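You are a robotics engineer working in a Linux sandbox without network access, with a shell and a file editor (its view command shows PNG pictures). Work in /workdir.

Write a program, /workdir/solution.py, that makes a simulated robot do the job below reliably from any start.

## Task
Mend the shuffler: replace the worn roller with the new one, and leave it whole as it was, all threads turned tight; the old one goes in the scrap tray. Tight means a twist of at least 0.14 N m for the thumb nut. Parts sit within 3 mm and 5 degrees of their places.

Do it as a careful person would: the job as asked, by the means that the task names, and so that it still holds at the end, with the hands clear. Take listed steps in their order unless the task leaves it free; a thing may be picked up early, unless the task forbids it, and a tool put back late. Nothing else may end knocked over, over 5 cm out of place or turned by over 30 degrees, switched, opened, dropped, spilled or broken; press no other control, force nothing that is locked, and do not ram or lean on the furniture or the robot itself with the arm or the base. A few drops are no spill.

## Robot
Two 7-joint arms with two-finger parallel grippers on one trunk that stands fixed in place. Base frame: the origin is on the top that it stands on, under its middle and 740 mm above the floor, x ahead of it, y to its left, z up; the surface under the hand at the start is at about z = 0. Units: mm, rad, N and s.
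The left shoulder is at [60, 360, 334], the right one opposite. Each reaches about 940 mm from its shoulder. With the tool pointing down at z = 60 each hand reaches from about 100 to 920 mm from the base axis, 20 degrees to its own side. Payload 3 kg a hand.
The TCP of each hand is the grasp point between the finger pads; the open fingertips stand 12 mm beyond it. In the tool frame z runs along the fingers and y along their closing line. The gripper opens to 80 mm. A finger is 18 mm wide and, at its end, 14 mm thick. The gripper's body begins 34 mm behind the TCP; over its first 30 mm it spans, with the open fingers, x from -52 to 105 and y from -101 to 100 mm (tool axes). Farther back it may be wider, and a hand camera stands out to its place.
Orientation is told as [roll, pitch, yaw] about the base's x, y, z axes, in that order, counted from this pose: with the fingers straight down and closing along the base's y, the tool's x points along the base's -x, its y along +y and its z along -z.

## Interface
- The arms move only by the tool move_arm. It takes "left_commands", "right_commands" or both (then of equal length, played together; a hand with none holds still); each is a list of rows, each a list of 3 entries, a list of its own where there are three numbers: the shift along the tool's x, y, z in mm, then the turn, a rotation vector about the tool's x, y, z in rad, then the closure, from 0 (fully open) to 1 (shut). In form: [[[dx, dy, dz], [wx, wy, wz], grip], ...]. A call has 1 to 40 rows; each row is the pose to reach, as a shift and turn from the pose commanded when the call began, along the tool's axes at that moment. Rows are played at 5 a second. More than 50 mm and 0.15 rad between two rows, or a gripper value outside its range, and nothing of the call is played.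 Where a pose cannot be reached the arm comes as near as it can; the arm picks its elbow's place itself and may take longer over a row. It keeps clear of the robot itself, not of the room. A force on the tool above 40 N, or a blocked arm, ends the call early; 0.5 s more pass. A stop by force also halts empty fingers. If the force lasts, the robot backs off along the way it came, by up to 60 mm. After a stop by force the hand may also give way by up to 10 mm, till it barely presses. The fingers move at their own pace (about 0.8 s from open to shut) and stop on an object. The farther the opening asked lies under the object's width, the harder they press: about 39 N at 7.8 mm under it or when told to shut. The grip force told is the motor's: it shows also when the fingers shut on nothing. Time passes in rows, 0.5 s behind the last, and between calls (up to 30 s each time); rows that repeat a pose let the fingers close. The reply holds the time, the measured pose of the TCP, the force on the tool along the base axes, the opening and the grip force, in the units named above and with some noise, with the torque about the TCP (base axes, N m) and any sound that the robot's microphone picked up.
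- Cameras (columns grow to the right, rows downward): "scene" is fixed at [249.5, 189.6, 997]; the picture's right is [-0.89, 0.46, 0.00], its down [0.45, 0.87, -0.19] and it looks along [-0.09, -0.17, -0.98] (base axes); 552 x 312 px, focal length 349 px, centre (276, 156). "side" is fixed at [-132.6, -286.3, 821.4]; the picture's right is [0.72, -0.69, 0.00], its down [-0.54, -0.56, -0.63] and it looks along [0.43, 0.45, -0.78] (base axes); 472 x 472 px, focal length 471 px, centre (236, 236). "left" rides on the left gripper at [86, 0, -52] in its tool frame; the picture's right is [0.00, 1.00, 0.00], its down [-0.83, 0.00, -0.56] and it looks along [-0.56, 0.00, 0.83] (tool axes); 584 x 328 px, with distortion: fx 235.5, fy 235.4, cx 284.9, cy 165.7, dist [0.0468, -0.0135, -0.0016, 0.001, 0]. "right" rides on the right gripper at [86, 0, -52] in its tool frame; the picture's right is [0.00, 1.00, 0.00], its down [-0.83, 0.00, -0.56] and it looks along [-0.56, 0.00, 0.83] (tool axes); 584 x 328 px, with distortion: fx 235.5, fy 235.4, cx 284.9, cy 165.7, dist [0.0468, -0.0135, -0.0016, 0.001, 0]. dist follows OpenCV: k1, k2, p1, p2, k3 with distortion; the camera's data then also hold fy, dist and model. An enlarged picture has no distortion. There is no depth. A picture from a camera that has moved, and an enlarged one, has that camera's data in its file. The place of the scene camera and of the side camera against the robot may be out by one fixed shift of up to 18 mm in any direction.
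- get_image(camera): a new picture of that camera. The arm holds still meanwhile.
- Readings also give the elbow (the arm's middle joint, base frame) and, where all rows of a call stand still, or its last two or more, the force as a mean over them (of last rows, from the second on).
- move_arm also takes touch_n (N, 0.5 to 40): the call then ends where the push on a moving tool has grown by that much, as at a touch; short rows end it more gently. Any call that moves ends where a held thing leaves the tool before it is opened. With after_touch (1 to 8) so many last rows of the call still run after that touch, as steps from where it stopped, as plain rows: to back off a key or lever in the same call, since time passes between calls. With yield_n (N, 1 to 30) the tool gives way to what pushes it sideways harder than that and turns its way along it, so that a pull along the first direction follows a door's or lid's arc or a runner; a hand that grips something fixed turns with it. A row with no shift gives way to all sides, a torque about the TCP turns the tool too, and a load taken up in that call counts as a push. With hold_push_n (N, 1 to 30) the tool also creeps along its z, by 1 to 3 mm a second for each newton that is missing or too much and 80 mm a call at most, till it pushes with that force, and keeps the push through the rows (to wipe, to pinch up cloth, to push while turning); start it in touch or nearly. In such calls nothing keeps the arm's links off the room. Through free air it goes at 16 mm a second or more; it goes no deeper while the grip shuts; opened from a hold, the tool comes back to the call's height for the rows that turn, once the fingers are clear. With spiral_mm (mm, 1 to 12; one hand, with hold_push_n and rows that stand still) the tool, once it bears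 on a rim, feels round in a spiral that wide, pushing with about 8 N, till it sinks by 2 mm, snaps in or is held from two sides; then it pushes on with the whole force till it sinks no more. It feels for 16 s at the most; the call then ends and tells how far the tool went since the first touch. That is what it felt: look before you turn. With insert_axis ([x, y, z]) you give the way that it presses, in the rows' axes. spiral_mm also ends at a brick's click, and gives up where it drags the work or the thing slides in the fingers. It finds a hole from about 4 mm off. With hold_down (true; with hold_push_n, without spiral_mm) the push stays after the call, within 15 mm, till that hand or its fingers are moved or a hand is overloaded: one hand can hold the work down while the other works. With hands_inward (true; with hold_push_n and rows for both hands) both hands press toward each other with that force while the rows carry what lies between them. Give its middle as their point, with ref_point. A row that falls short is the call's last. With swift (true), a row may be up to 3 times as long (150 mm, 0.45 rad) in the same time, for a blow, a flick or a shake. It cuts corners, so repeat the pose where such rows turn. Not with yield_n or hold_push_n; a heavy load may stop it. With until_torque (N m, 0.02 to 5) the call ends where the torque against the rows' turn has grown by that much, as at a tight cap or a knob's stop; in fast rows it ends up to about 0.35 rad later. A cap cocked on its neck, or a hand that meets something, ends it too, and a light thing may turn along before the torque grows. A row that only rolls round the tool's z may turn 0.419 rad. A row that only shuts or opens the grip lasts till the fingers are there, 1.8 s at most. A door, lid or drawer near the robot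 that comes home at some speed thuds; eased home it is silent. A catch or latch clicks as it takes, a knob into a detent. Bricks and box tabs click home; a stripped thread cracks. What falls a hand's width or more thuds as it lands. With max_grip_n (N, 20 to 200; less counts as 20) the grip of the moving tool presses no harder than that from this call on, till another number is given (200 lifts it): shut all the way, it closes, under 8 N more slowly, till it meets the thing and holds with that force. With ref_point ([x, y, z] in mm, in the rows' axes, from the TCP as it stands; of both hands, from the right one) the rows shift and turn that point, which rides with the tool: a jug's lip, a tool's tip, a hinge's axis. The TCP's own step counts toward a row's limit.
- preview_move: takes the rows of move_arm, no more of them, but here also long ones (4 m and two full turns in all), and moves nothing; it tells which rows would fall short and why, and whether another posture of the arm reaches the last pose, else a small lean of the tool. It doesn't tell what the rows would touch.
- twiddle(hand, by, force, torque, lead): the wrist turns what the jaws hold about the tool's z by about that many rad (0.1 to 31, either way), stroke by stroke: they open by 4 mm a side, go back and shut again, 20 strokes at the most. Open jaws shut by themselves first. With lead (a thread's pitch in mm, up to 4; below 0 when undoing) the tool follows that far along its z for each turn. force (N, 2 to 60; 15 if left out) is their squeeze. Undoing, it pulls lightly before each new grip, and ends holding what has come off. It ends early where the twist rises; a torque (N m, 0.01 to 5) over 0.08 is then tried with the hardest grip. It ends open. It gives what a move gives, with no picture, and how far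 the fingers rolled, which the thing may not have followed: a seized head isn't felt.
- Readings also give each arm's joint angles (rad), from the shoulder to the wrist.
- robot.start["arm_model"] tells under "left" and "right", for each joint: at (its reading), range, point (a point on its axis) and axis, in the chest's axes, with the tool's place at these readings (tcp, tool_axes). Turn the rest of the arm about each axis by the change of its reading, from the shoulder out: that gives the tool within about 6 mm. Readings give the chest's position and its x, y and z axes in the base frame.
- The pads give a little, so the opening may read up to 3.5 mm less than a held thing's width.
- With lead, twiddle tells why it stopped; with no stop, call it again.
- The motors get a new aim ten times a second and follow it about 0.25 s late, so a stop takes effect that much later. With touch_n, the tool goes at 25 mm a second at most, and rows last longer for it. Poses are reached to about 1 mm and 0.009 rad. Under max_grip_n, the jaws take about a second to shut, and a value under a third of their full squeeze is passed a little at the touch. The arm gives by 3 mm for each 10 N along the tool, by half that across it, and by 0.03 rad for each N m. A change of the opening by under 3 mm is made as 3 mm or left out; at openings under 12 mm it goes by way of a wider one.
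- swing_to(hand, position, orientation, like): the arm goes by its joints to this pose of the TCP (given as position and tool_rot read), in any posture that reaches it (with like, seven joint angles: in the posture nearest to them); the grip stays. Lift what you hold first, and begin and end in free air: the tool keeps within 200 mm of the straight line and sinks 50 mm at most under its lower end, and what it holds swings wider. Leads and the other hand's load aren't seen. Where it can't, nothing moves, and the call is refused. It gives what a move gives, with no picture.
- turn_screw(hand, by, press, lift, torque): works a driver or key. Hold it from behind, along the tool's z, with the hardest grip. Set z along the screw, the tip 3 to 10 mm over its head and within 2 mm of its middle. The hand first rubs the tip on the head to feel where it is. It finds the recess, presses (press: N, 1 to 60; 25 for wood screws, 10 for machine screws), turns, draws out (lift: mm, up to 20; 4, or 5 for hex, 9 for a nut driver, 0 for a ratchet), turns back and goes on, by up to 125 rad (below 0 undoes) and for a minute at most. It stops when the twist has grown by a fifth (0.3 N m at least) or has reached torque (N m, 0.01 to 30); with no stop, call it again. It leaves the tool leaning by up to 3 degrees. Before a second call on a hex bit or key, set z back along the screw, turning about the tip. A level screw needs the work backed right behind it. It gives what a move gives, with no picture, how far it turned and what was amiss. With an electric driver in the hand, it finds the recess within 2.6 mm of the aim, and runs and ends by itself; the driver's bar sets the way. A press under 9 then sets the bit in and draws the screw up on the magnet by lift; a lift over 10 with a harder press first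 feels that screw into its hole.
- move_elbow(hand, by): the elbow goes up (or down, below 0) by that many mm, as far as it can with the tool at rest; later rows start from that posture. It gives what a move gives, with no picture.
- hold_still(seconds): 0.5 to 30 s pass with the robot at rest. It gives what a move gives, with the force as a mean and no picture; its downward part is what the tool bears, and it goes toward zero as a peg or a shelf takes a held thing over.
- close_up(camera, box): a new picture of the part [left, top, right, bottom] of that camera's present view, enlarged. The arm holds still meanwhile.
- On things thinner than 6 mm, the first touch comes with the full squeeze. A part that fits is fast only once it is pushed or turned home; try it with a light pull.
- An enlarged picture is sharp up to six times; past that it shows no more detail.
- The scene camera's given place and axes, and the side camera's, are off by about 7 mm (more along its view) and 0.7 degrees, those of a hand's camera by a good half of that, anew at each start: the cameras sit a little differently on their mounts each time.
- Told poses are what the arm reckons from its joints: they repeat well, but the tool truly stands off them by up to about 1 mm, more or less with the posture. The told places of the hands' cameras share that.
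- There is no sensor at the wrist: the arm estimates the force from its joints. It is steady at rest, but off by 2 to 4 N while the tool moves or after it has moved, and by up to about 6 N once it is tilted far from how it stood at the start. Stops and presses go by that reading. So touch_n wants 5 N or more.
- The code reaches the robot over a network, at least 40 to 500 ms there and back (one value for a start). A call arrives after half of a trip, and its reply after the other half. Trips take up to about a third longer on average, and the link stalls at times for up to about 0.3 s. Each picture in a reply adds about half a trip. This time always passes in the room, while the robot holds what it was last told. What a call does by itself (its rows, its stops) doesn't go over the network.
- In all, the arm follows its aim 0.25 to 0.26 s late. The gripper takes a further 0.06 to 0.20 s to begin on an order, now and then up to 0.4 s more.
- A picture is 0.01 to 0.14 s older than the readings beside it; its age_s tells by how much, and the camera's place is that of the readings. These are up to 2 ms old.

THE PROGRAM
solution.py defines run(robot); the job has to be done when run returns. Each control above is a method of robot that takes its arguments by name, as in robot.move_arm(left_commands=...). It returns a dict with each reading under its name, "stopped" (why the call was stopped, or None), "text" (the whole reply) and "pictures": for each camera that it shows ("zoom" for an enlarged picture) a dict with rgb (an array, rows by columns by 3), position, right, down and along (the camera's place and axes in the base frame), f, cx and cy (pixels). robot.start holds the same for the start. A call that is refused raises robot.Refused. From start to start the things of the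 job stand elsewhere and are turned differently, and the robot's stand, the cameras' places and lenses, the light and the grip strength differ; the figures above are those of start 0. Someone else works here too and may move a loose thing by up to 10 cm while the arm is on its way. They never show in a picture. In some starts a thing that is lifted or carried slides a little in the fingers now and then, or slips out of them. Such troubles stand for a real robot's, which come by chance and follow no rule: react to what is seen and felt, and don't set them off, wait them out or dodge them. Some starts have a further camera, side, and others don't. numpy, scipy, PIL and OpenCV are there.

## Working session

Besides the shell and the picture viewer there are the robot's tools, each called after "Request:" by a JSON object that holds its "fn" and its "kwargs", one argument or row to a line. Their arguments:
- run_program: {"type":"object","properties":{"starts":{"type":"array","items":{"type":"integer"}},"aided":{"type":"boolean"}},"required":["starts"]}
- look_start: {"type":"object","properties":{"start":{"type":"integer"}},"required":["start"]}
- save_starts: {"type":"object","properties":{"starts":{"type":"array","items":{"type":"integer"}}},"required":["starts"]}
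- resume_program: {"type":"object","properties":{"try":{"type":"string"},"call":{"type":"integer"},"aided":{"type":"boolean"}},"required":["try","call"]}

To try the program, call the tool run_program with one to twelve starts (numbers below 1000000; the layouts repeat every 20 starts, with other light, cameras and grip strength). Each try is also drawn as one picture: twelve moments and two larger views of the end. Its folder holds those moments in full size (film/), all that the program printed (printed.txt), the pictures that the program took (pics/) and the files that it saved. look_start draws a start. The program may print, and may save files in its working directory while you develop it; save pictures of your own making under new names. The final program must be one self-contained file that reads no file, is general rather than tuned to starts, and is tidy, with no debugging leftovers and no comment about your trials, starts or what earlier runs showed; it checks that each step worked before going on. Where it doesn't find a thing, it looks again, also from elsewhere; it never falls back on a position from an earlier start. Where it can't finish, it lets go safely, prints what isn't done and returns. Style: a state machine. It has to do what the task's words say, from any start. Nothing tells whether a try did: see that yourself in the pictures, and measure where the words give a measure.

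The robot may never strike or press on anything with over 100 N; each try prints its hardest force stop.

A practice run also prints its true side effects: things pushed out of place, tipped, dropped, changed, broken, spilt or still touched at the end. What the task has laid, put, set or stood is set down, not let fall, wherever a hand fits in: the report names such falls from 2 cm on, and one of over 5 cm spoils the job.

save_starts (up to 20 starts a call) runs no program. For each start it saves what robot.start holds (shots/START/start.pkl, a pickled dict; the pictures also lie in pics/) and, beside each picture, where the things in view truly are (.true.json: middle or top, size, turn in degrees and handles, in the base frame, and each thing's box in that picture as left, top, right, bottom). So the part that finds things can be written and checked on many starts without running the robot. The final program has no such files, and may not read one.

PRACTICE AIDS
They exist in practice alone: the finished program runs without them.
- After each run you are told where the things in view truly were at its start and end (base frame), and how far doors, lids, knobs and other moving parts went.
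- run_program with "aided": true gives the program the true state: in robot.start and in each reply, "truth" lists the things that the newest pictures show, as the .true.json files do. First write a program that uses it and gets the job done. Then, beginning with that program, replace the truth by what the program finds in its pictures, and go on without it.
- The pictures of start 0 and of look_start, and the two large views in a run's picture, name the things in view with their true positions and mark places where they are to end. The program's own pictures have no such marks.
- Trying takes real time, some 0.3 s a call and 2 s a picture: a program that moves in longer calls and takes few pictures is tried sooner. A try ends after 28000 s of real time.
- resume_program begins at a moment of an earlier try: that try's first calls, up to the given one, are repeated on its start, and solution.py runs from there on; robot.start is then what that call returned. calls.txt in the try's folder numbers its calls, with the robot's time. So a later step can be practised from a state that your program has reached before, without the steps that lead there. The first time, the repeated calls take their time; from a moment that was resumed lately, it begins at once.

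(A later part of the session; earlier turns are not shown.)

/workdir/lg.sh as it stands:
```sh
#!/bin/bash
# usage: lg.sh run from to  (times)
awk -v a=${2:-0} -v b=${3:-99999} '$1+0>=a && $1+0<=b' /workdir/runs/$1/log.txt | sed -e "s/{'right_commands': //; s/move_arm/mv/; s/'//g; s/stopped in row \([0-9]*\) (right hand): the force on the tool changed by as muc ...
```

```bash
cd /workdir; ./lg.sh 020_start200032 0 99999 250 | grep -E "==|!!|located|truth.*nut|LIMIT|limit" | sed 's/truth.*\(thumb nut [^;]*; thumb nut [^;]*\).*/T \1/; s/truth.*\(thumb nut [^;]*\).*/T \1/' | cut -c1-170 | head -40; echo;  ./lg.sh 020_start200037 0 99999 250 | grep -E "==|!!|located|truth.*nut|LIMIT|limit| grip" | sed 's/truth.*\(thumb nut [^;]*; thumb nut [^;]*\).*/T \1/; s/truth.*\(thumb nut [^;]*\).*/T \1/' | grep -v "!! \(lay\|seat\|reach_round\)\|DROP TEST\|== RECOVER" | cut -c1-150 | head -110
```

```text
 0.0 == PARK
 6.7 == SURVEY
 11.9 T thumb nut [157, 108, 91] -18/0; thumb nut [193, 219, 91] -18/0
 22.7 == CALIBRATE
 55.4 == DROP TEST round 0
 55.4 == REACH_ROUND thumb nut
 482.6 T thumb nut [192, 219, 145] 23/0
 482.6 == LAY
 484.8 T thumb nut [192, 219, 145] 24/0
 488.6 !! INJECTED DROP at [191.7, 220.0, 158.6] row 6
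 488.6 !! lay Retry(the thumb nut slipped out of the fingers)
 488.6 == RECOVER
 492.0 T thumb nut [192, 219, 97] 24/0
 504.0 == LOCATE thumb nut
 527.4 located thumb nut [192. 218.8 83.9 0.5 -0. 54.6] None centre [192.1 218.7 95.8] tilt 0 0.73 0.73 0.73 0.73 0.73 0.29 0.33 0.45 0.35 0.41 0.38 0.37 0.40 0.56 0.44 0
 527.4 == DROP TEST round 0
 527.4 == REACH_ROUND thumb nut
 610.6 T thumb nut [191, 218, 146] 113/1
 610.6 == LAY
 619.1 T thumb nut [361, 1, 58] 58/3
 623.1 #145 mv 11, touch_n: 5.0} -> [359.4, 0.4, 24.3] [0.003, -0.037, 2.042] F [0.5, 1.0, -2.2] w 21.8 42.5 el [222, -225, 582] >> stopped in row 11 (right hand): the fo
 629.9 T thumb nut [359, 1, 12] 58/0
 629.9 == DROP TEST round 0
 640.3 == REACH_ROUND thumb nut
 666.7 == SEAT shuffler
 667.9 T thumb nut [358, 1, 56] 58/0
 672.6 !! INJECTED DROP at [191.7, 219.2, 141.1] row 7
 672.6 !! seat Retry(the thumb nut slipped out of the fingers)
 672.6 == RECOVER
 676.3 T thumb nut [280, 142, 27] -96/90
 686.2 == LOCATE thumb nut
 731.7 == FIND thumb nut
 772.2 !! find Retry(the thumb nut is not to be seen)
 772.2 !! locate Retry(the thumb nut is not to be seen)
 772.2 located thumb nut [ 276.1 150.2 16. 0. 0. -106.6] None centre [276.1 150.2 27.9] tilt 0 0.26 0.25 0.23 0.27 0.26 0.24 0.31 0.23 0.37 0.42 0.24 0.25 0.27 0.24 0.22 
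 772.2 !! recover Retry(the thumb nut is not to be seen)
 772.2 == RECOVER
 798.5 == LOCATE thumb nut
 815.2 == FIND thumb nut
 853.1 !! find Retry(the thumb nut is not to be seen)

 0.0 == PARK
 7.5 == SURVEY
 13.7 T thumb nut [222, 120, 91] -82/0; thumb nut [337, 136, 91] -82/0
 28.8 == CALIBRATE
 64.8 == REACH_ROUND thumb nut
 91.6 grip [ 0. 0. 23.8 0. -0. 180. ] 38 [0. 0. 0.]
 274.1 T thumb nut [222, 119, 91] -82/0; thumb nut [337, 136, 146] -70/0
 274.1 == LAY
 286.9 !! INJECTED DROP at [352.2, 54.8, 112.9] row 16
 291.9 T thumb nut [343, 15, 27] -92/90
 305.4 == LOCATE thumb nut
 360.9 located thumb nut [226.5 118.8 111.6 176. 0. 61.5] None centre [227.2 118.4 99.7] tilt 176 0.81 0.82 0.73 0.83 0.81 0.43 0.18 0.34 0.48 0.00 0.
 360.9 == REACH_ROUND thumb nut
 390.0 == LOCATE thumb nut
 408.8 located thumb nut [222.7 119.9 78.6 1.7 -0. -34.8] None centre [222.5 119.6 90.5] tilt 1 0.53 0.58 0.53 0.54 0.56 0.32 0.27 0.22 0.16 0.15 0.25
 408.8 == REACH_ROUND thumb nut
 441.7 grip [ 0. 0. 23.8 0. 0. -150. ] 38 [0. 0. 0.]
 638.1 T thumb nut [218, 115, 144] 76/0; thumb nut [343, 15, 27] -90/90
 638.1 == LAY
 651.1 T thumb nut [399, 201, 53] -32/2
 665.4 T thumb nut [398, 199, 12] -32/0
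 678.6 == REACH_ROUND thumb nut
 711.1 grip [ 0. 0. 23.8 0. 0. -150. ] 38 [0. 0. 0.]
 716.6 == SEAT shuffler
 718.1 T thumb nut [398, 200, 56] -32/0
 726.9 !! INJECTED DROP at [337.3, 140.6, 171.7] row 11
 731.8 T thumb nut [372, 155, 11] -73/90
 744.2 == LOCATE thumb nut
 769.5 located thumb nut [360.8 150.9 11.5 -93.4 0. -74. ] None centre [372.2 154.2 10.9] tilt 93 0.55 0.49 0.34 0.58 0.44 0.42 0.42 0.43 0.27 0.76 0.
 769.5 == REACH_ROUND thumb nut
 806.5 grip [ -0.4 -11.7 18.4 -0. -59.5 80.1] 38 [-0.02 -0.1 0. ]
 811.9 == LAY
 813.5 T thumb nut [372, 152, 54] -66/90
 822.2 T thumb nut [386, -94, 59] 14/29
 838.8 T thumb nut [389, -85, 11] -27/90
 874.7 == LOCATE thumb nut
 896.3 located thumb nut [383.5 -96.1 10.4 -90.1 0. -26.6] None centre [388.8 -85.4 10.4] tilt 90 0.36 0.40 0.40 0.42 0.42 0.39 0.29 0.29 0.31 0.34 0.
 896.3 == REACH_ROUND thumb nut
 929.3 grip [ -0.7 -9.9 17. -180. -83.4 -103.2] 42 [-0.12 -0.5 0. ]
 939.3 T thumb nut [433, -47, 11] -121/90
 958.2 == LOCATE thumb nut
 1003.4 located thumb nut [439. -37.4 10.8 -90.6 0. 148.6] None centre [432.8 -47.5 10.6] tilt 90 0.42 0.41 0.42 0.37 0.47 0.42 0.43 0.47 0.34 0.30 0.
 1003.4 == REACH_ROUND thumb nut
 1050.4 grip [ 0. -9.8 10.4 -90. 0. -166. ] 42 [-0.19 -0.58 0. ]
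 1059.7 T thumb nut [432, -45, 11] -118/90
 1067.0 == REACH_ROUND thumb nut
 1114.1 grip [ 0.2 -11.7 10.1 -90. 0. -157.2] 42 [-0.18 -0.6 0. ]
 1119.6 == LAY
 1121.3 T thumb nut [434, -46, 57] 156/98
 1141.2 T thumb nut [449, -342, 58] 116/89
 1151.1 == LOCATE thumb nut
 1158.1 T thumb nut [450, -346, 11] 116/90
 1172.9 located thumb nut [ 460.5 -340.4 10.6 90.1 0. -63.6] None centre [ 449.8 -345.7 10.6] tilt 90 0.43 0.32 0.44 0.38 0.33 0.97
 1189.3 == REACH_ROUND thumb nut
 1220.6 grip [-0. 7.8 19. -0. 64.3 90. ] 38 [ 0. -0. 0.]
 1226.4 == LAY
 1228.1 T thumb nut [451, -346, 55] 116/90
 1241.4 T thumb nut [381, -161, 59] -149/14
 1255.4 T thumb nut [379, -159, 12] -149/0
 1268.4 == REACH_ROUND thumb nut
 1296.9 grip [ 0. 0. 23.8 0. -0. 0. ] 38 [0. 0. 0.]
 1302.5 == SEAT shuffler
 1304.0 T thumb nut [379, -159, 54] -149/0
 1309.3 !! INJECTED DROP at [373.5, -120.2, 66.9] row 0
 1332.9 == LOCATE thumb nut
 1354.0 located thumb nut [ 378.4 -159. 0. 0. 0. -126.4] 0.0 centre [ 378.4 -159. 11.9] tilt 0 0.97
 1376.2 == REACH_ROUND thumb nut
 1404.9 grip [ 0. 0. 23.8 0. -0. 150. ] 38 [0. 0. 0.]
 1410.3 == SEAT shuffler
 1411.9 T thumb nut [379, -158, 56] -149/0
 1417.8 !! INJECTED DROP at [348.4, 37.7, 129.9] row 5
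 1422.8 T thumb nut [255, -80, 11] 141/90
 1435.9 == LOCATE thumb nut
 1456.6 == FIND thumb nut
 1501.0 located thumb nut [261.9 -71.2 10.6 91.1 -0. -38.8] None centre [254.5 -80.5 10.3] tilt 91 0.24 0.22 0.34 0.34 0.35 0.27 0.40 0.37 0.27 0.28 0
 1501.0 == REACH_ROUND thumb nut
 1539.9 grip [ 0.4 9.9 18.2 0. 82.6 78.6] 38 [0.01 0.03 0. ]
 1545.5 == LAY
 1547.3 T thumb nut [253, -80, 56] 143/90
 1557.3 T thumb nut [462, -427, 60] 157/32
 1573.9 T thumb nut [458, -443, 11] -167/90
 1614.6 == LOCATE thumb nut
 1645.7 located thumb nut [ 455.1 -430.8 10.2 -90. 0. -167. ] None centre [ 457.8 -442.4 10.2] tilt 90 0.41 0.41 0.41 0.33 0.37 0.25 0.27 0.27 0.27 0.
 1645.7 == REACH_ROUND thumb nut
 1677.3 grip [ -0. -5.9 18.7 0. 72.9 -90. ] 38 [0. 0. 0.]
 1683.0 == LAY
 1684.6 T thumb nut [459, -443, 55] -167/90
 1695.1 T thumb nut [529, -289, 11] -135/90
 1715.0 == LOCATE thumb nut
 1783.3 located thumb nut [ 520.8 -280.5 10. 89.4 0. 44.2] None centre [ 529.1 -289. 10.1] tilt 89 0.56 0.55 0.45 0.49 0.57 0.96
 1783.3 == REACH_ROUND thumb nut
 1822.5 grip [ -0.3 11.8 18.9 -0. 64. 100.3] 38 [ 0.02 -0.09 0. ]
 1828.2 == LAY
 1829.9 T thumb nut [530, -288, 56] -139/90
 1841.4 T thumb nut [383, -160, 58] 164/14
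 1859.9 T thumb nut [381, -158, 12] 164/0
```

```bash
cd /workdir; ls; wc -l src/*.py; cat mk.sh; cat ed.py
```

```text
base.py
ctx.sh
dev.py
e1.py
e2.py
e3.py
e4.py
e5.py
ed.py
ex1.py
ex10.py
ex2.py
ex3.py
ex4.py
ex5.py
ex6.py
ex7.py
ex8.py
ex9.py
final.py
ims.py
lg.sh
mk.sh
mont.py
old
ortho.py
pics
runs
shots
solution.py
src
start0
t1.py
t10.py
t11.py
t12.py
t13.py
t14.py
t15.py
t16.py
t17.py
t2.py
t3.py
t4.py
t5.py
t6.py
t7.py
t8.py
t9.py
tab.py
tl.py
tl2.py
v
  268 src/a_model.py
  277 src/b_vision.py
  133 src/c_arm.py
  384 src/d_world.py
  216 src/e_hands.py
  411 src/f_job.py
 1689 total
#!/bin/bash
cd /workdir; cat src/*.py > final.py; python3 -m pyflakes final.py 2>/dev/null
if [ "$1" = final ]; then cp final.py solution.py; else cat final.py dev.py $1 > solution.py; fi
python3 -c "import ast;ast.parse(open('solution.py').read())"; wc -l final.py
A,B,C,D,E,F=['/workdir/src/'+x for x in ('a_model.py','b_vision.py','c_arm.py','d_world.py','e_hands.py','f_job.py')]
def sub(f, a, b):
    s=open(f).read(); assert s.count(a)==1,(f,a,s.count(a)); open(f,'w').write(s.replace(a,b))
def rep(f, start, end, new):
    s=open(f).read(); a=s.index(start); b=s.index(end,a) if end else len(s); open(f,'w').write(s[:a]+new+s[b:])
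```

```bash
cd /workdir; cat src/a_model.py src/b_vision.py
```

```text
"""Mend the card shuffler: swap its worn roller for the new one.

The right arm does the work. Every part is found by colour and then measured by fitting the
edges of a simple solid model to pictures of the hand camera. Units: mm, rad, N.
"""
import collections
import contextlib
import copy
import enum
import itertools

import cv2
import numpy as np
from scipy.ndimage import maximum_filter1d
from scipy.spatial.transform import Rotation

X, Y, Z = np.eye(3)


# ---------------------------------------------------------------- poses (4 x 4 matrices)

def pose(place=(0, 0, 0), turn=(0, 0, 0)):
    T = np.eye(4)
    T[:3, :3] = Rotation.from_rotvec(np.array(turn, float)).as_matrix()
    T[:3, 3] = place
    return T


def upright(x, y, z=0.0, yaw=0.0):
    return pose((x, y, z), yaw * Z)


def inverse(T):
    inv = np.eye(4)
    inv[:3, :3] = T[:3, :3].T
    inv[:3, 3] = -T[:3, :3].T @ T[:3, 3]
    return inv


def apply(T, points):
    return np.asarray(points, float) @ T[:3, :3].T + T[:3, 3]


def shifted(T, by):
    return pose(by) @ T


def twist_of(T):
    return np.r_[T[:3, 3], Rotation.from_matrix(T[:3, :3]).as_rotvec()]


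def yaw_of(T):
    return np.arctan2(T[1, 0], T[0, 0])


def levelled(T, axis):
    """The pose turned round this axis of its own until its x is level."""
    return T @ pose(turn=-np.arctan(T[2, 0] / (T[2, :3] @ np.cross(axis, X) + 1e-9)) * axis)


def wrap(angle):
    return (angle + np.pi) % (2 * np.pi) - np.pi


def length(v):
    return np.linalg.norm(v, axis=-1)


def unit(v):
    return v / np.maximum(length(v), 1e-9)[..., None]


# ---------------------------------------------------------------- solids

class Box:
    """A box along its part's axes, or along those of a frame within the part."""

    def __init__(self, colour, x, y, z, frame=np.eye(4), fillet=0.0):
        span = np.sort(np.array([x, y, z], float))
        self.colour, self.fillet = colour, fillet
        self.half = (span[:, 1] - span[:, 0]) / 2
        self.frame = frame @ pose(span.mean(axis=1))

    def slab(self, eye, rays, axis):
        along = np.where(np.abs(rays[:, axis]) < 1e-9, 1e-9, rays[:, axis])
        middle, half = -eye[axis] / along, self.half[axis] / np.abs(along)
        return middle - half, middle + half

    def hit(self, eye, rays):
        near, far = zip(*(self.slab(eye, rays, axis) for axis in range(3)))
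        near, far = np.max(near, axis=0), np.min(far, axis=0)
        return np.where((near <= far) & (near > 0), near, np.inf)

    def distance(self, points):
        out = np.abs(points) - self.half
        return length(np.maximum(out, 0)) + np.minimum(out.max(axis=-1), 0)

    def inset(self, normals):
        """How far the rounded edges fall short of sharp ones in these directions."""
        return self.fillet * (np.abs(normals).sum(axis=1) - 1)

    def lines(self, eye):
        for axis, sign in itertools.product(range(3), itertools.product((-1, 1), repeat=2)):
            corner = self.half * np.insert(sign, axis, 0)
            yield corner, np.eye(3)[axis], self.half[axis]

    def outline(self, eye, step):
        """Points on the edges, and the edges' directions there."""
        points, tangents = [], []
        for middle, along, half in self.lines(eye):
            count = int(2 * half / step) + 1
            points.append(middle + np.outer((np.arange(count) + 0.5) / count * 2 - 1, along * half))
            tangents.append(np.tile(along, (count, 1)))
        return np.vstack(points), np.vstack(tangents)


class Cylinder(Box):
    """A cylinder along z, or along the z of a frame within the part."""

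    def __init__(self, colour, radius, z, frame=np.eye(4), fillet=0.0):
        super().__init__(colour, (-radius, radius), (-radius, radius), z, frame, fillet)
        self.radius = radius

    def hit(self, eye, rays):
        square = np.maximum((rays[:, :2] ** 2).sum(axis=1), 1e-12)
        middle = -(rays[:, :2] @ eye[:2]) / square
        inside = middle ** 2 - (eye[:2] @ eye[:2] - self.radius ** 2) / square
        half = np.sqrt(np.maximum(inside, 0))
        near, far = self.slab(eye, rays, 2)
        near, far = np.maximum(near, middle - half), np.minimum(far, middle + half)
        return np.where((inside > 0) & (near <= far) & (near > 0), near, np.inf)

    def distance(self, points):
        out = np.stack([length(points[..., :2]) - self.radius, np.abs(points[..., 2]) - self.half[2]], -1)
        return length(np.maximum(out, 0)) + np.minimum(out.max(axis=-1), 0)

    def inset(self, normals):
        return self.fillet * (length(normals[:, :2]) + np.abs(normals[:, 2]) - 1)

    def lines(self, eye):
        spread = np.arccos(self.radius / max(length(eye[:2]), self.radius))
        for angle in np.arctan2(eye[1], eye[0]) + np.array([-spread, spread]):
            yield self.radius * np.array([np.cos(angle), np.sin(angle), 0]), Z, self.half[2]

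    def outline(self, eye, step):
        points, tangents = super().outline(eye, step)
        angles = np.linspace(0, 2 * np.pi, max(8, int(2 * np.pi * self.radius / step)), endpoint=False)
        ring = np.c_[np.cos(angles), np.sin(angles), 0 * angles]
        rims = [self.radius * ring + end * self.half[2] * Z for end in (-1, 1)]
        return np.vstack([points] + rims), np.vstack([tangents] + 2 * [np.cross(Z, ring)])


def cast(parts, eye, rays):
    """For rays from the eye: the depth of the first hit among (solids, pose) parts, and the solid hit."""
    depth, hits = np.full(len(rays), np.inf), np.full(len(rays), None)
    for solids, T in parts:
        for solid in solids:
            inv = inverse(T @ solid.frame)
            reach = solid.hit(apply(inv, eye), rays @ inv[:3, :3].T)
            hits[reach < depth] = solid
            depth = np.minimum(depth, reach)
    return depth, hits


def colours_of(hits):
    return np.array([solid.colour if solid else "table" for solid in hits])


def placed(solids, T, colour=None):
    """Copies of the solids at this pose, in another colour if one is given."""
    copies = [copy.copy(solid) for solid in solids]
    for solid in copies:
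        solid.frame, solid.colour = T @ solid.frame, colour or solid.colour
    return copies


def edge_points(solids, step):
    return np.vstack([apply(solid.frame, solid.outline(1e3 * X, step)[0]) for solid in solids])


def top_view(solids, step, border=0.0):
    """A grid of the points that show from above, with their colours."""
    corners = edge_points(solids, 10)
    low, high = corners.min(axis=0) - border, corners.max(axis=0) + border
    axes = [(low[k] + high[k]) / 2 + step * np.arange(-n, n + 1)
            for k, n in enumerate(((high - low)[:2] / step / 2).astype(int))]
    grid = np.array([(x, y, 0.0) for x in axes[0] for y in axes[1]])
    eye = (low + high) / 2 + 1e5 * Z
    depth, hits = cast([(solids, np.eye(4))], eye, grid - eye)
    return eye + (grid - eye) * np.minimum(depth, 1)[:, None], colours_of(hits)


def gap(solids, points):
    """The least distance of the points from the solids."""
    return min(solid.distance(apply(inverse(solid.frame), points)).min(initial=1e3) for solid in solids)


# ---------------------------------------------------------------- the parts

SIDES = (-1, 1)
STUD_Y, STUD_TOP, SEAT_Z, PLATE = 58.0, 90.5, 75.0, 4.0
SLOT_X, SLOT_Z, REST_Z = 24.5, 68.6, 19.0
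ROLLER_RADIUS, AXLE_HALF = 11.0, 34.0
NUT_HEAD, NUT_HEIGHT = 18.1, 23.8
WALL_X, WALL_TOP = -53.1, 29.4
TRAY_FLOOR = 4.0
ALONG_Y = pose(turn=np.pi / 2 * X)

# The shuffler's origin is on the table, midway between the studs; its x points to the card bin.
# Solids of the colour "plain" hide what is behind them and are kept clear of, but are not measured.
SHUFFLER = [
    Box("black", (-62.7, 66.7), (-67.6, 67.6), (0, 55), fillet=4.3),
    Box("steel", (-53.1, 54.9), (-22.05, 22.05), (54, 55.1)),
    Box("plain", (66.7, 157), (-68, 68), (0, 15.5)),
    Box("green", (66.7, 148.7), (-59.9, 59.9), (15.5, 16.5)),
    Box("plain", (148.7, 155), (-66, 66), (15, 62)),
    Box("plain", (66.7, 148.7), (59.9, 66), (15, 62)),
] + [Cylinder("black", 7.2, (55, SEAT_Z), pose(side * STUD_Y * Y), 0.7) for side in SIDES] + [
    Box("plain", (slot * SLOT_X - 8, slot * SLOT_X + 8), (side * 24, side * 37), (55, 75))
    for slot in SIDES for side in SIDES]

STUD = [Cylinder("steel", 3.05, (SEAT_Z - STUD_TOP, 0), fillet=1.0)]

FEEDER = [Box("red", x, (-22.7, 22.7), (0, PLATE), fillet=0.4) for x in ((-58.9, -36.3), (-13.5, 13.5), (36.3, 61))] + [
    Box("red", (WALL_X - 5.8, WALL_X + 5.8), (-29.8, 29.8), (2, WALL_TOP), fillet=1.8),
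] + [solid for side in SIDES for solid in (
    Box("red", (-58.9, 61), (side * 22.7, side * 41), (0, PLATE), fillet=0.4),
    Box("red", (-11.95, 11.95), (side * 41, side * 67.7), (0, PLATE), fillet=0.4),
    Box("red", (-51, 61), (side * 33, side * 36.9), (2, 11.4), fillet=0.7))]

NUT = [Cylinder("brass", 11.7, (12.4, NUT_HEIGHT), fillet=0.4), Cylinder("brass", 7.3, (0, 12.4))]
# On the feeder a nut's flanks mirror the red plate, so only its top is measured there.
SEATED_NUT = [Cylinder("brass", 11.55, (NUT_HEIGHT - 0.5, NUT_HEIGHT - 0.3)),
              Cylinder("plain", 11.4, (12.4, NUT_HEIGHT - 0.5)), Cylinder("plain", 7.3, (0, 12.4))]

ROLLER = [Cylinder("orange", ROLLER_RADIUS, (-19.85, 19.85), ALONG_Y, 0.5),
          Cylinder("plain", 7, (-22, 22), ALONG_Y), Cylinder("plain", 3, (-AXLE_HALF, AXLE_HALF), ALONG_Y)]
WORN_ROLLER = placed(ROLLER[:1], np.eye(4), "drab") + placed(ROLLER[1:], np.eye(4), "steel")
ANY_ROLLER = placed(ROLLER, np.eye(4), "plain")

REST = [Box("plain", (-25, 25), (-40, 40), (0, 4))] + [
    Box("plain", (side * 4, side * 11.5), (end * 24.5, end * 32.3), (4, 21)) for side in SIDES for end in SIDES]

TRAY = [Box("blue", (-61, 61), (-46, 46), (0, TRAY_FLOOR))] + [solid for side in SIDES for solid in (
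    Box("blue", (-61, 61), (side * 46, side * 48.5), (0, 24.5)),
    Box("blue", (side * 61, side * 63.5), (-46, 46), (0, 24.5)))]

LEAFLET = [Box("cream", (-210, 210), (0, 3), (0, 305), pose(-96 * Y, -0.52 * X)),
           Box("plain", (-205, 205), (-60, 96), (0, 50))]

# The left arm's base and the foot of the camera mast; the robot itself has the last word on them.
LEFT_BASE = np.array([60.0, 360.0])
STAND = [Cylinder("plain", 79, (0, 400), upright(*LEFT_BASE)), Box("plain", (-60, 62), (-30, 30), (0, 95))]
# The hand keeps short of the wall behind the table, and of the furniture beside it.
FAR_X, RIGHT_Y = 660, -620

HAND = [Box("plain", (-28, 28), (-102, 102), (-100, -34)),
        Box("plain", (-54, 0), (-40, 40), (-100, -42)),
        Box("plain", (28, 108), (-20, 20), (-100, -36)),
        Cylinder("plain", 50, (-170, -100)),
        Cylinder("plain", 70, (-270, -170))]


def fingers(width):
    """The two fingers at this opening, in the tool frame."""
    return [solid for side in SIDES for solid in (
        Box("plain", (-9, 9), (side * width / 2, side * (width / 2 + 14)), (-8, 11.5)),
        Box("plain", (-11, 11), (side * (width / 2 + 4), side * (width / 2 + 26)), (-34, -8)))]


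# ---------------------------------------------------------------- pictures

# hue (degrees): middle, full half-width, outer half-width; saturation: none below, full from
TINTS = {"red": (358, 10, 18, 0.22, 0.42), "orange": (27, 7, 12, 0.58, 0.72), "brass": (44, 8, 14, 0.28, 0.45),
         "blue": (215, 20, 35, 0.25, 0.45), "green": (140, 25, 45, 0.22, 0.42),
         "cream": (45, 20, 35, 0.06, 0.11), "drab": (30, 18, 35, 0.06, 0.11)}
# saturation: full up to, none from
PALE = {"cream": (0.28, 0.36), "drab": (0.34, 0.45)}
VIVID = set(TINTS) - set(PALE)


def ramp(value, low, high):
    return np.clip((value - low) / (high - low), 0, 1)


class Picture:
    """An undistorted picture with its camera. The mount corrects the camera's told pose; the screens are the
    parts that stand before it, as (solids, pose)."""

    def __init__(self, raw, gains, mount=np.eye(4), screens=()):
        self.screens = list(screens)
        self.told = np.eye(4)
        axes = np.array([raw["right"], raw["down"], raw["along"]], float).T
        self.told[:3, :3] = Rotation.from_matrix(axes).as_matrix()
        self.told[:3, 3] = raw["position"]
        self.camera = self.told @ mount
        self.f, self.centre = raw["f"], np.array([raw["cx"], raw["cy"]]) - 0.5
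        self.rgb = cv2.GaussianBlur((raw["rgb"] * gains / 255).astype(np.float32), (0, 0), 0.8)
        self.size = np.array(self.rgb.shape[1::-1])
        self.hsv = cv2.cvtColor(self.rgb, cv2.COLOR_RGB2HSV)
        self.tints = {}

    @property
    def eye(self):
        return self.camera[:3, 3]

    def tint(self, colour):
        """How much each pixel has this colour, from 0 to 1."""
        if colour not in self.tints:
            hue, saturation, value = np.moveaxis(self.hsv, 2, 0)
            middle, full, outer, low, high = TINTS[colour]
            share = ramp(np.abs((hue - middle + 180) % 360 - 180), outer, full) * ramp(saturation, low, high)
            if colour in PALE:
                share *= 1 - ramp(saturation, *PALE[colour])
            self.tints[colour] = (share * ramp(value, 0.04, 0.08)).astype(np.float32)
        return self.tints[colour]

    def project(self, points):
        seen = apply(inverse(self.camera), points)
        depth = np.maximum(seen[..., 2], 1e-3)
        return self.centre + self.f * seen[..., :2] / depth[..., None], depth

    def sights(self, pixels):
        """Rays in the camera's axes, of depth 1."""
        return np.c_[(pixels - self.centre) / self.f, np.ones(len(pixels))]

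    def rays(self, pixels):
        return self.sights(pixels) @ self.camera[:3, :3].T

    def planes(self, pixels, normals):
        """Normals (camera axes) of the planes through the camera and edges with these pixel normals."""
        return unit(np.c_[normals, -(self.sights(pixels)[:, :2] * normals).sum(axis=1)])

    def on_level(self, pixels, z):
        rays = self.rays(pixels)
        return self.eye + rays * ((z - self.eye[2]) / np.minimum(rays[:, 2], -1e-3))[:, None]

    def shows(self, pixels, margin=0):
        return np.all((pixels >= margin) & (pixels <= self.size - 1 - margin), axis=-1)


def white_balance(picture):
    """Gains that make the grey table neutral."""
    spots = np.array([(x, y, 0) for x in range(130, 420, 6) for y in range(-300, 400, 6)])
    pixels = picture.project(spots)[0]
    rgb = sample(picture.rgb, pixels[picture.shows(pixels)][None])[0] + 1e-3
    shares = rgb / rgb.mean(axis=1, keepdims=True)
    grey = np.median(shares, axis=0)
    for band in (0.1, 0.05, 0.03):
        near = np.abs(shares - grey).max(axis=1) < band
        if near.any():
            grey = np.median(shares[near], axis=0)
    return 1 / grey


def sample(image, pixels):
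    pixels = pixels.astype(np.float32)
    return cv2.remap(image, pixels[..., 0], pixels[..., 1], cv2.INTER_LINEAR, borderMode=cv2.BORDER_REPLICATE)


# ---------------------------------------------------------------- measuring a part by its edges

SIDE_PX = 3.0
# The backgrounds against which the colours that have no tint stand out.
CONTRASTS = {"black": ("table", "green"), "steel": ("black", "drab", "red", "green", "blue")}


def expected_edges(picture, solids, T, others, step):
    """Where the part should show a change of colour: points, outward normals (pixels) and both colours."""
    points, tangents, owners = [], [], []
    for solid in solids:
        if solid.colour != "plain":
            frame = T @ solid.frame
            on, along = solid.outline(apply(inverse(frame), picture.eye), step)
            points.append(apply(frame, on))
            tangents.append(along @ frame[:3, :3].T)
            owners += [solid] * len(on)
    points, tangents, owners = np.vstack(points), np.vstack(tangents), np.array(owners)
    pixels, depth = picture.project(points)
    run = picture.project(points + 0.1 * tangents)[0] - pixels
    keep = picture.shows(pixels, 2 * SIDE_PX) & (depth > 20) & (length(run) * depth / picture.f > 0.03)
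    points, pixels, depth, owners = points[keep], pixels[keep], depth[keep], owners[keep]
    normals = unit(run[keep] @ np.array([[0, 1], [-1, 0]]))
    offsets = np.array([-1.5 * SIDE_PX, -0.3, 0.3, 1.5 * SIDE_PX])
    rays = picture.rays((pixels + offsets[:, None, None] * normals).reshape(-1, 2))
    reach, hits = cast([(solids, T), *others, *picture.screens], picture.eye, rays)
    reach, colours, hits = reach.reshape(4, -1), colours_of(hits).reshape(4, -1), hits.reshape(4, -1)
    flip = hits[2] == owners
    reach, colours, hits = (np.where(flip, rows[::-1], rows) for rows in (reach, colours, hits))
    normals[flip] *= -1
    keep = ((hits[1] == owners) & (colours[0] == colours[1]) & (colours[2] != colours[1])
            & (colours[3] != colours[1]) & (reach[2] > depth - 1.5))
    keep &= np.array([inner in TINTS or (outer == further and outer in CONTRASTS.get(inner, ()))
                      for _, inner, outer, further in colours.T], bool)
    points, normals, owners = points[keep], normals[keep], owners[keep]
    outward = picture.planes(pixels[keep], normals) @ picture.camera[:3, :3].T
    for solid in solids:
        own = owners == solid
        points[own] -= outward[own] * solid.inset(outward[own] @ (T @ solid.frame)[:3, :3])[:, None]
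    return points, normals, colours[1][keep], colours[2][keep]


def edge_marks(picture, solids, T, others, reach, step):
    """Seek each expected edge within reach (mm). A mark is a point of the part, the normal of the plane
    through the camera and the edge found (camera axes), and a weight that is 0 where none was found."""
    points, normals, inner, outer = expected_edges(picture, solids, T, others, step)
    if not len(points):
        return np.zeros((0, 3)), np.zeros((0, 3)), np.zeros(0)
    pixels, depth = picture.project(points)
    span = np.maximum(reach * picture.f / depth, 2.0)
    side = int(2 * SIDE_PX)
    offsets = np.arange(-int(2 * span.max()) - side, int(2 * span.max()) + side + 1) / 2
    probes = pixels[:, None] + offsets[None, :, None] * normals[:, None]
    rgb = sample(picture.rgb, probes)
    light = rgb.mean(axis=2) + 0.04
    change = length(np.gradient(rgb, axis=1))
    likeness = np.zeros((len(points), len(offsets) - 2 * side))
    for colour, beyond in set(zip(inner, outer)):
        rows = (inner == colour) & (outer == beyond)
        if beyond in VIVID and (colour not in TINTS or colour == "drab"):
            level = -sample(picture.tint(beyond), probes[rows])
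        elif colour in TINTS:
            level = sample(picture.tint(colour), probes[rows])
        else:
            level = np.log(light[rows]) * (2.5 if colour == "steel" else -2.5)
        likeness[rows] = np.clip(level[:, :-2 * side] - level[:, 2 * side:], 0, 1)
    offsets, change = offsets[side:-side], change[:, side:-side]
    peaks = (change >= np.roll(change, 1, axis=1)) & (change >= np.roll(change, -1, axis=1))
    score = peaks * likeness * np.sqrt(change) * (1 - 0.4 * np.abs(offsets) / span[:, None])
    score[np.abs(offsets) > span[:, None]] = 0
    best = score[:, 1:-1].argmax(axis=1) + 1
    rows = np.arange(len(best))
    before, at, after = (change[rows, best + k] for k in (-1, 0, 1))
    fine = np.clip(0.25 * (before - after) / np.minimum(before - 2 * at + after, -1e-9), -0.25, 0.25)
    planes = picture.planes(pixels + (offsets[best] + fine)[:, None] * normals, normals)
    weights = (score[rows, best] > 0) * ramp(likeness[rows, best], 0.2, 0.6)
    return apply(inverse(T), points), planes, weights


FLAT = np.array([20, 20, 0.5, 0.002, 0.002, 0.5])
LOOSE = np.array([5, 5, 5, 0.12, 0.12, 0.12])
MOUNT_SPREAD = np.array([3.5, 3.5, 5.5, 0.005, 0.005, 0.005])
# How far edges are sought in the rounds of a fit: first near, then ever farther afield.
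WIDENING = ((2, 1, 1), (6, 4, 2, 1, 1), (15, 10, 6, 4, 2, 1, 1))


def fit(pictures, solids, guess, spread, others, reaches, mount=None):
    """Refine a part's pose; spread tells how far it may stray along and about each of its axes.
    With a mount given, the camera's mount is refined too. Gives the pose, the share of the expected
    edges that were found in place, and the mount."""
    T, share = guess, 0.0
    step = np.clip(sum(solid.half.sum() for solid in solids) / 150, 1.0, 2.5)
    firmness = 1 / np.r_[spread, MOUNT_SPREAD if mount is not None else np.full(6, 1e-6)] ** 2
    for reach in reaches:
        marks = [edge_marks(picture, solids, T, others, reach, step) for picture in pictures]
        weights = np.concatenate([mark[2] for mark in marks])
        if weights.sum() < 10:
            return T, 0.0, mount
        for _ in range(4):
            misses, slopes = [], []
            for picture, (points, planes, _) in zip(pictures, marks):
                view = inverse(picture.camera) @ T
                seen, normals = apply(view, points), planes @ view[:3, :3]
                misses.append((seen * planes).sum(axis=1))
                slopes.append(np.c_[normals, np.cross(points, normals), -planes, -np.cross(seen, planes)])
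            misses, slopes = np.concatenate(misses), np.vstack(slopes)
            trust = weights / (1 + (misses / (0.3 * reach)) ** 2) ** 2
            trust *= min(1, 60 * len(pictures) / trust.sum()) / 0.3 ** 2
            strayed = np.r_[twist_of(inverse(guess) @ T), np.zeros(6) if mount is None else twist_of(mount)]
            move = -np.linalg.solve(slopes.T @ (slopes * trust[:, None]) + np.diag(firmness),
                                    slopes.T @ (trust * misses) + firmness * strayed)
            T = T @ pose(move[:3], move[3:6])
            if mount is not None:
                mount = mount @ pose(move[6:9], move[9:])
                for picture in pictures:
                    picture.camera = picture.told @ mount
        share = np.mean((weights > 0.3) & (np.abs(misses) < 0.7 * reach))
    return T, share, mount


def best(trials, enough=np.inf):
    """The best of some (pose, score) trials, or the first that is good enough. Near ties go to the earlier."""
    winner = (None, -1.0)
    for trial in trials:
        if trial[1] > winner[1] + 0.02:
            winner = trial
        if winner[1] >= enough:
            break
    return winner


# ---------------------------------------------------------------- finding a part by its colours

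def on_table(points):
    return (points[:, 0] > 40) & (points[:, 0] < 760) & (np.abs(points[:, 1]) < 580)


def search(pictures, solids, key, others=(), level=0.0, yaws=np.arange(24) * np.pi / 12):
    """The flat pose at which the part's colours best match the pictures, and the match from 0 to 1.
    The key colour tells where to try; pixels that show one of the other parts are passed over."""
    size = np.ptp(edge_points(solids, 10), axis=0)[:2].max()
    points, colours = top_view(placed(solids, pose(level * Z)), size / 18, 0.15 * size)
    tints = [colour for colour in TINTS if np.sum(colours == colour) >= 4]
    tinted, rim = points[np.isin(colours, tints)], ~np.isin(colours, tints)
    points[rim, 2] = tinted[length(points[rim, None, :2] - tinted[:, :2]).argmin(axis=1), 2]
    anchor = points[colours == key].mean(axis=0)
    cell = 0.15 * np.ptp(points[colours == key], axis=0)[:2].min()

    seeds = []
    for picture in pictures:
        pixels = np.argwhere(picture.tint(key)[::2, ::2] > 0.5)[:, ::-1] * 2.0
        pixels = pixels[::len(pixels) // 5000 + 1]
        pixels = pixels[np.isinf(cast([*others, *picture.screens], picture.eye, picture.rays(pixels))[0])]
        seeds.append(picture.on_level(pixels, anchor[2]))
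    seeds = np.vstack(seeds)
    cells = np.unique(np.round(seeds[on_table(seeds), :2] / cell), axis=0) * cell
    if not len(cells):
        return None, 0.0

    def match(trials):
        cos, sin = np.cos(trials[:, 2:]), np.sin(trials[:, 2:])
        dx, dy = (points - anchor)[:, :2].T
        world = np.stack([trials[:, :1] + cos * dx - sin * dy, trials[:, 1:2] + sin * dx + cos * dy,
                          points[:, 2] + 0 * cos], axis=-1)
        views = [(picture, picture.project(world)[0]) for picture in pictures]
        shown, total = sum(picture.shows(seen) for picture, seen in views), 0
        for colour in tints:
            tint = sum(sample(picture.tint(colour), seen) * picture.shows(seen) for picture, seen in views)
            own = colours == colour
            total += tint[:, own].sum(axis=1) / np.maximum(shown[:, own].sum(axis=1), 0.7 * own.sum())
            total -= tint[:, ~own].sum(axis=1) / np.maximum(shown[:, ~own].sum(axis=1), 1)
        return total / len(tints)

    cells = cells[::len(cells) // 1000 + 1]
    trials = [np.c_[cells, np.full(len(cells), yaw)] for yaw in yaws]
    scores, trials = np.concatenate([match(batch) for batch in trials]), np.vstack(trials)
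    moves = np.array(list(itertools.product((0, -1, 1), repeat=3))) * (cell, cell, np.pi / 16)
    peaks = []
    for trial in trials[np.argsort(-scores)[:12]]:
        for scale in (1, 1, 0.5, 0.5, 0.25, 0.25, 0.12, 0.06):
            scores = match(trial + scale * moves)
            trial = trial + scale * moves[scores.argmax()]
        peaks.append((scores.max(), *trial))
    score, x, y, yaw = max(peaks)
    return upright(x, y, level, yaw) @ pose((-anchor[0], -anchor[1], 0)), score
```

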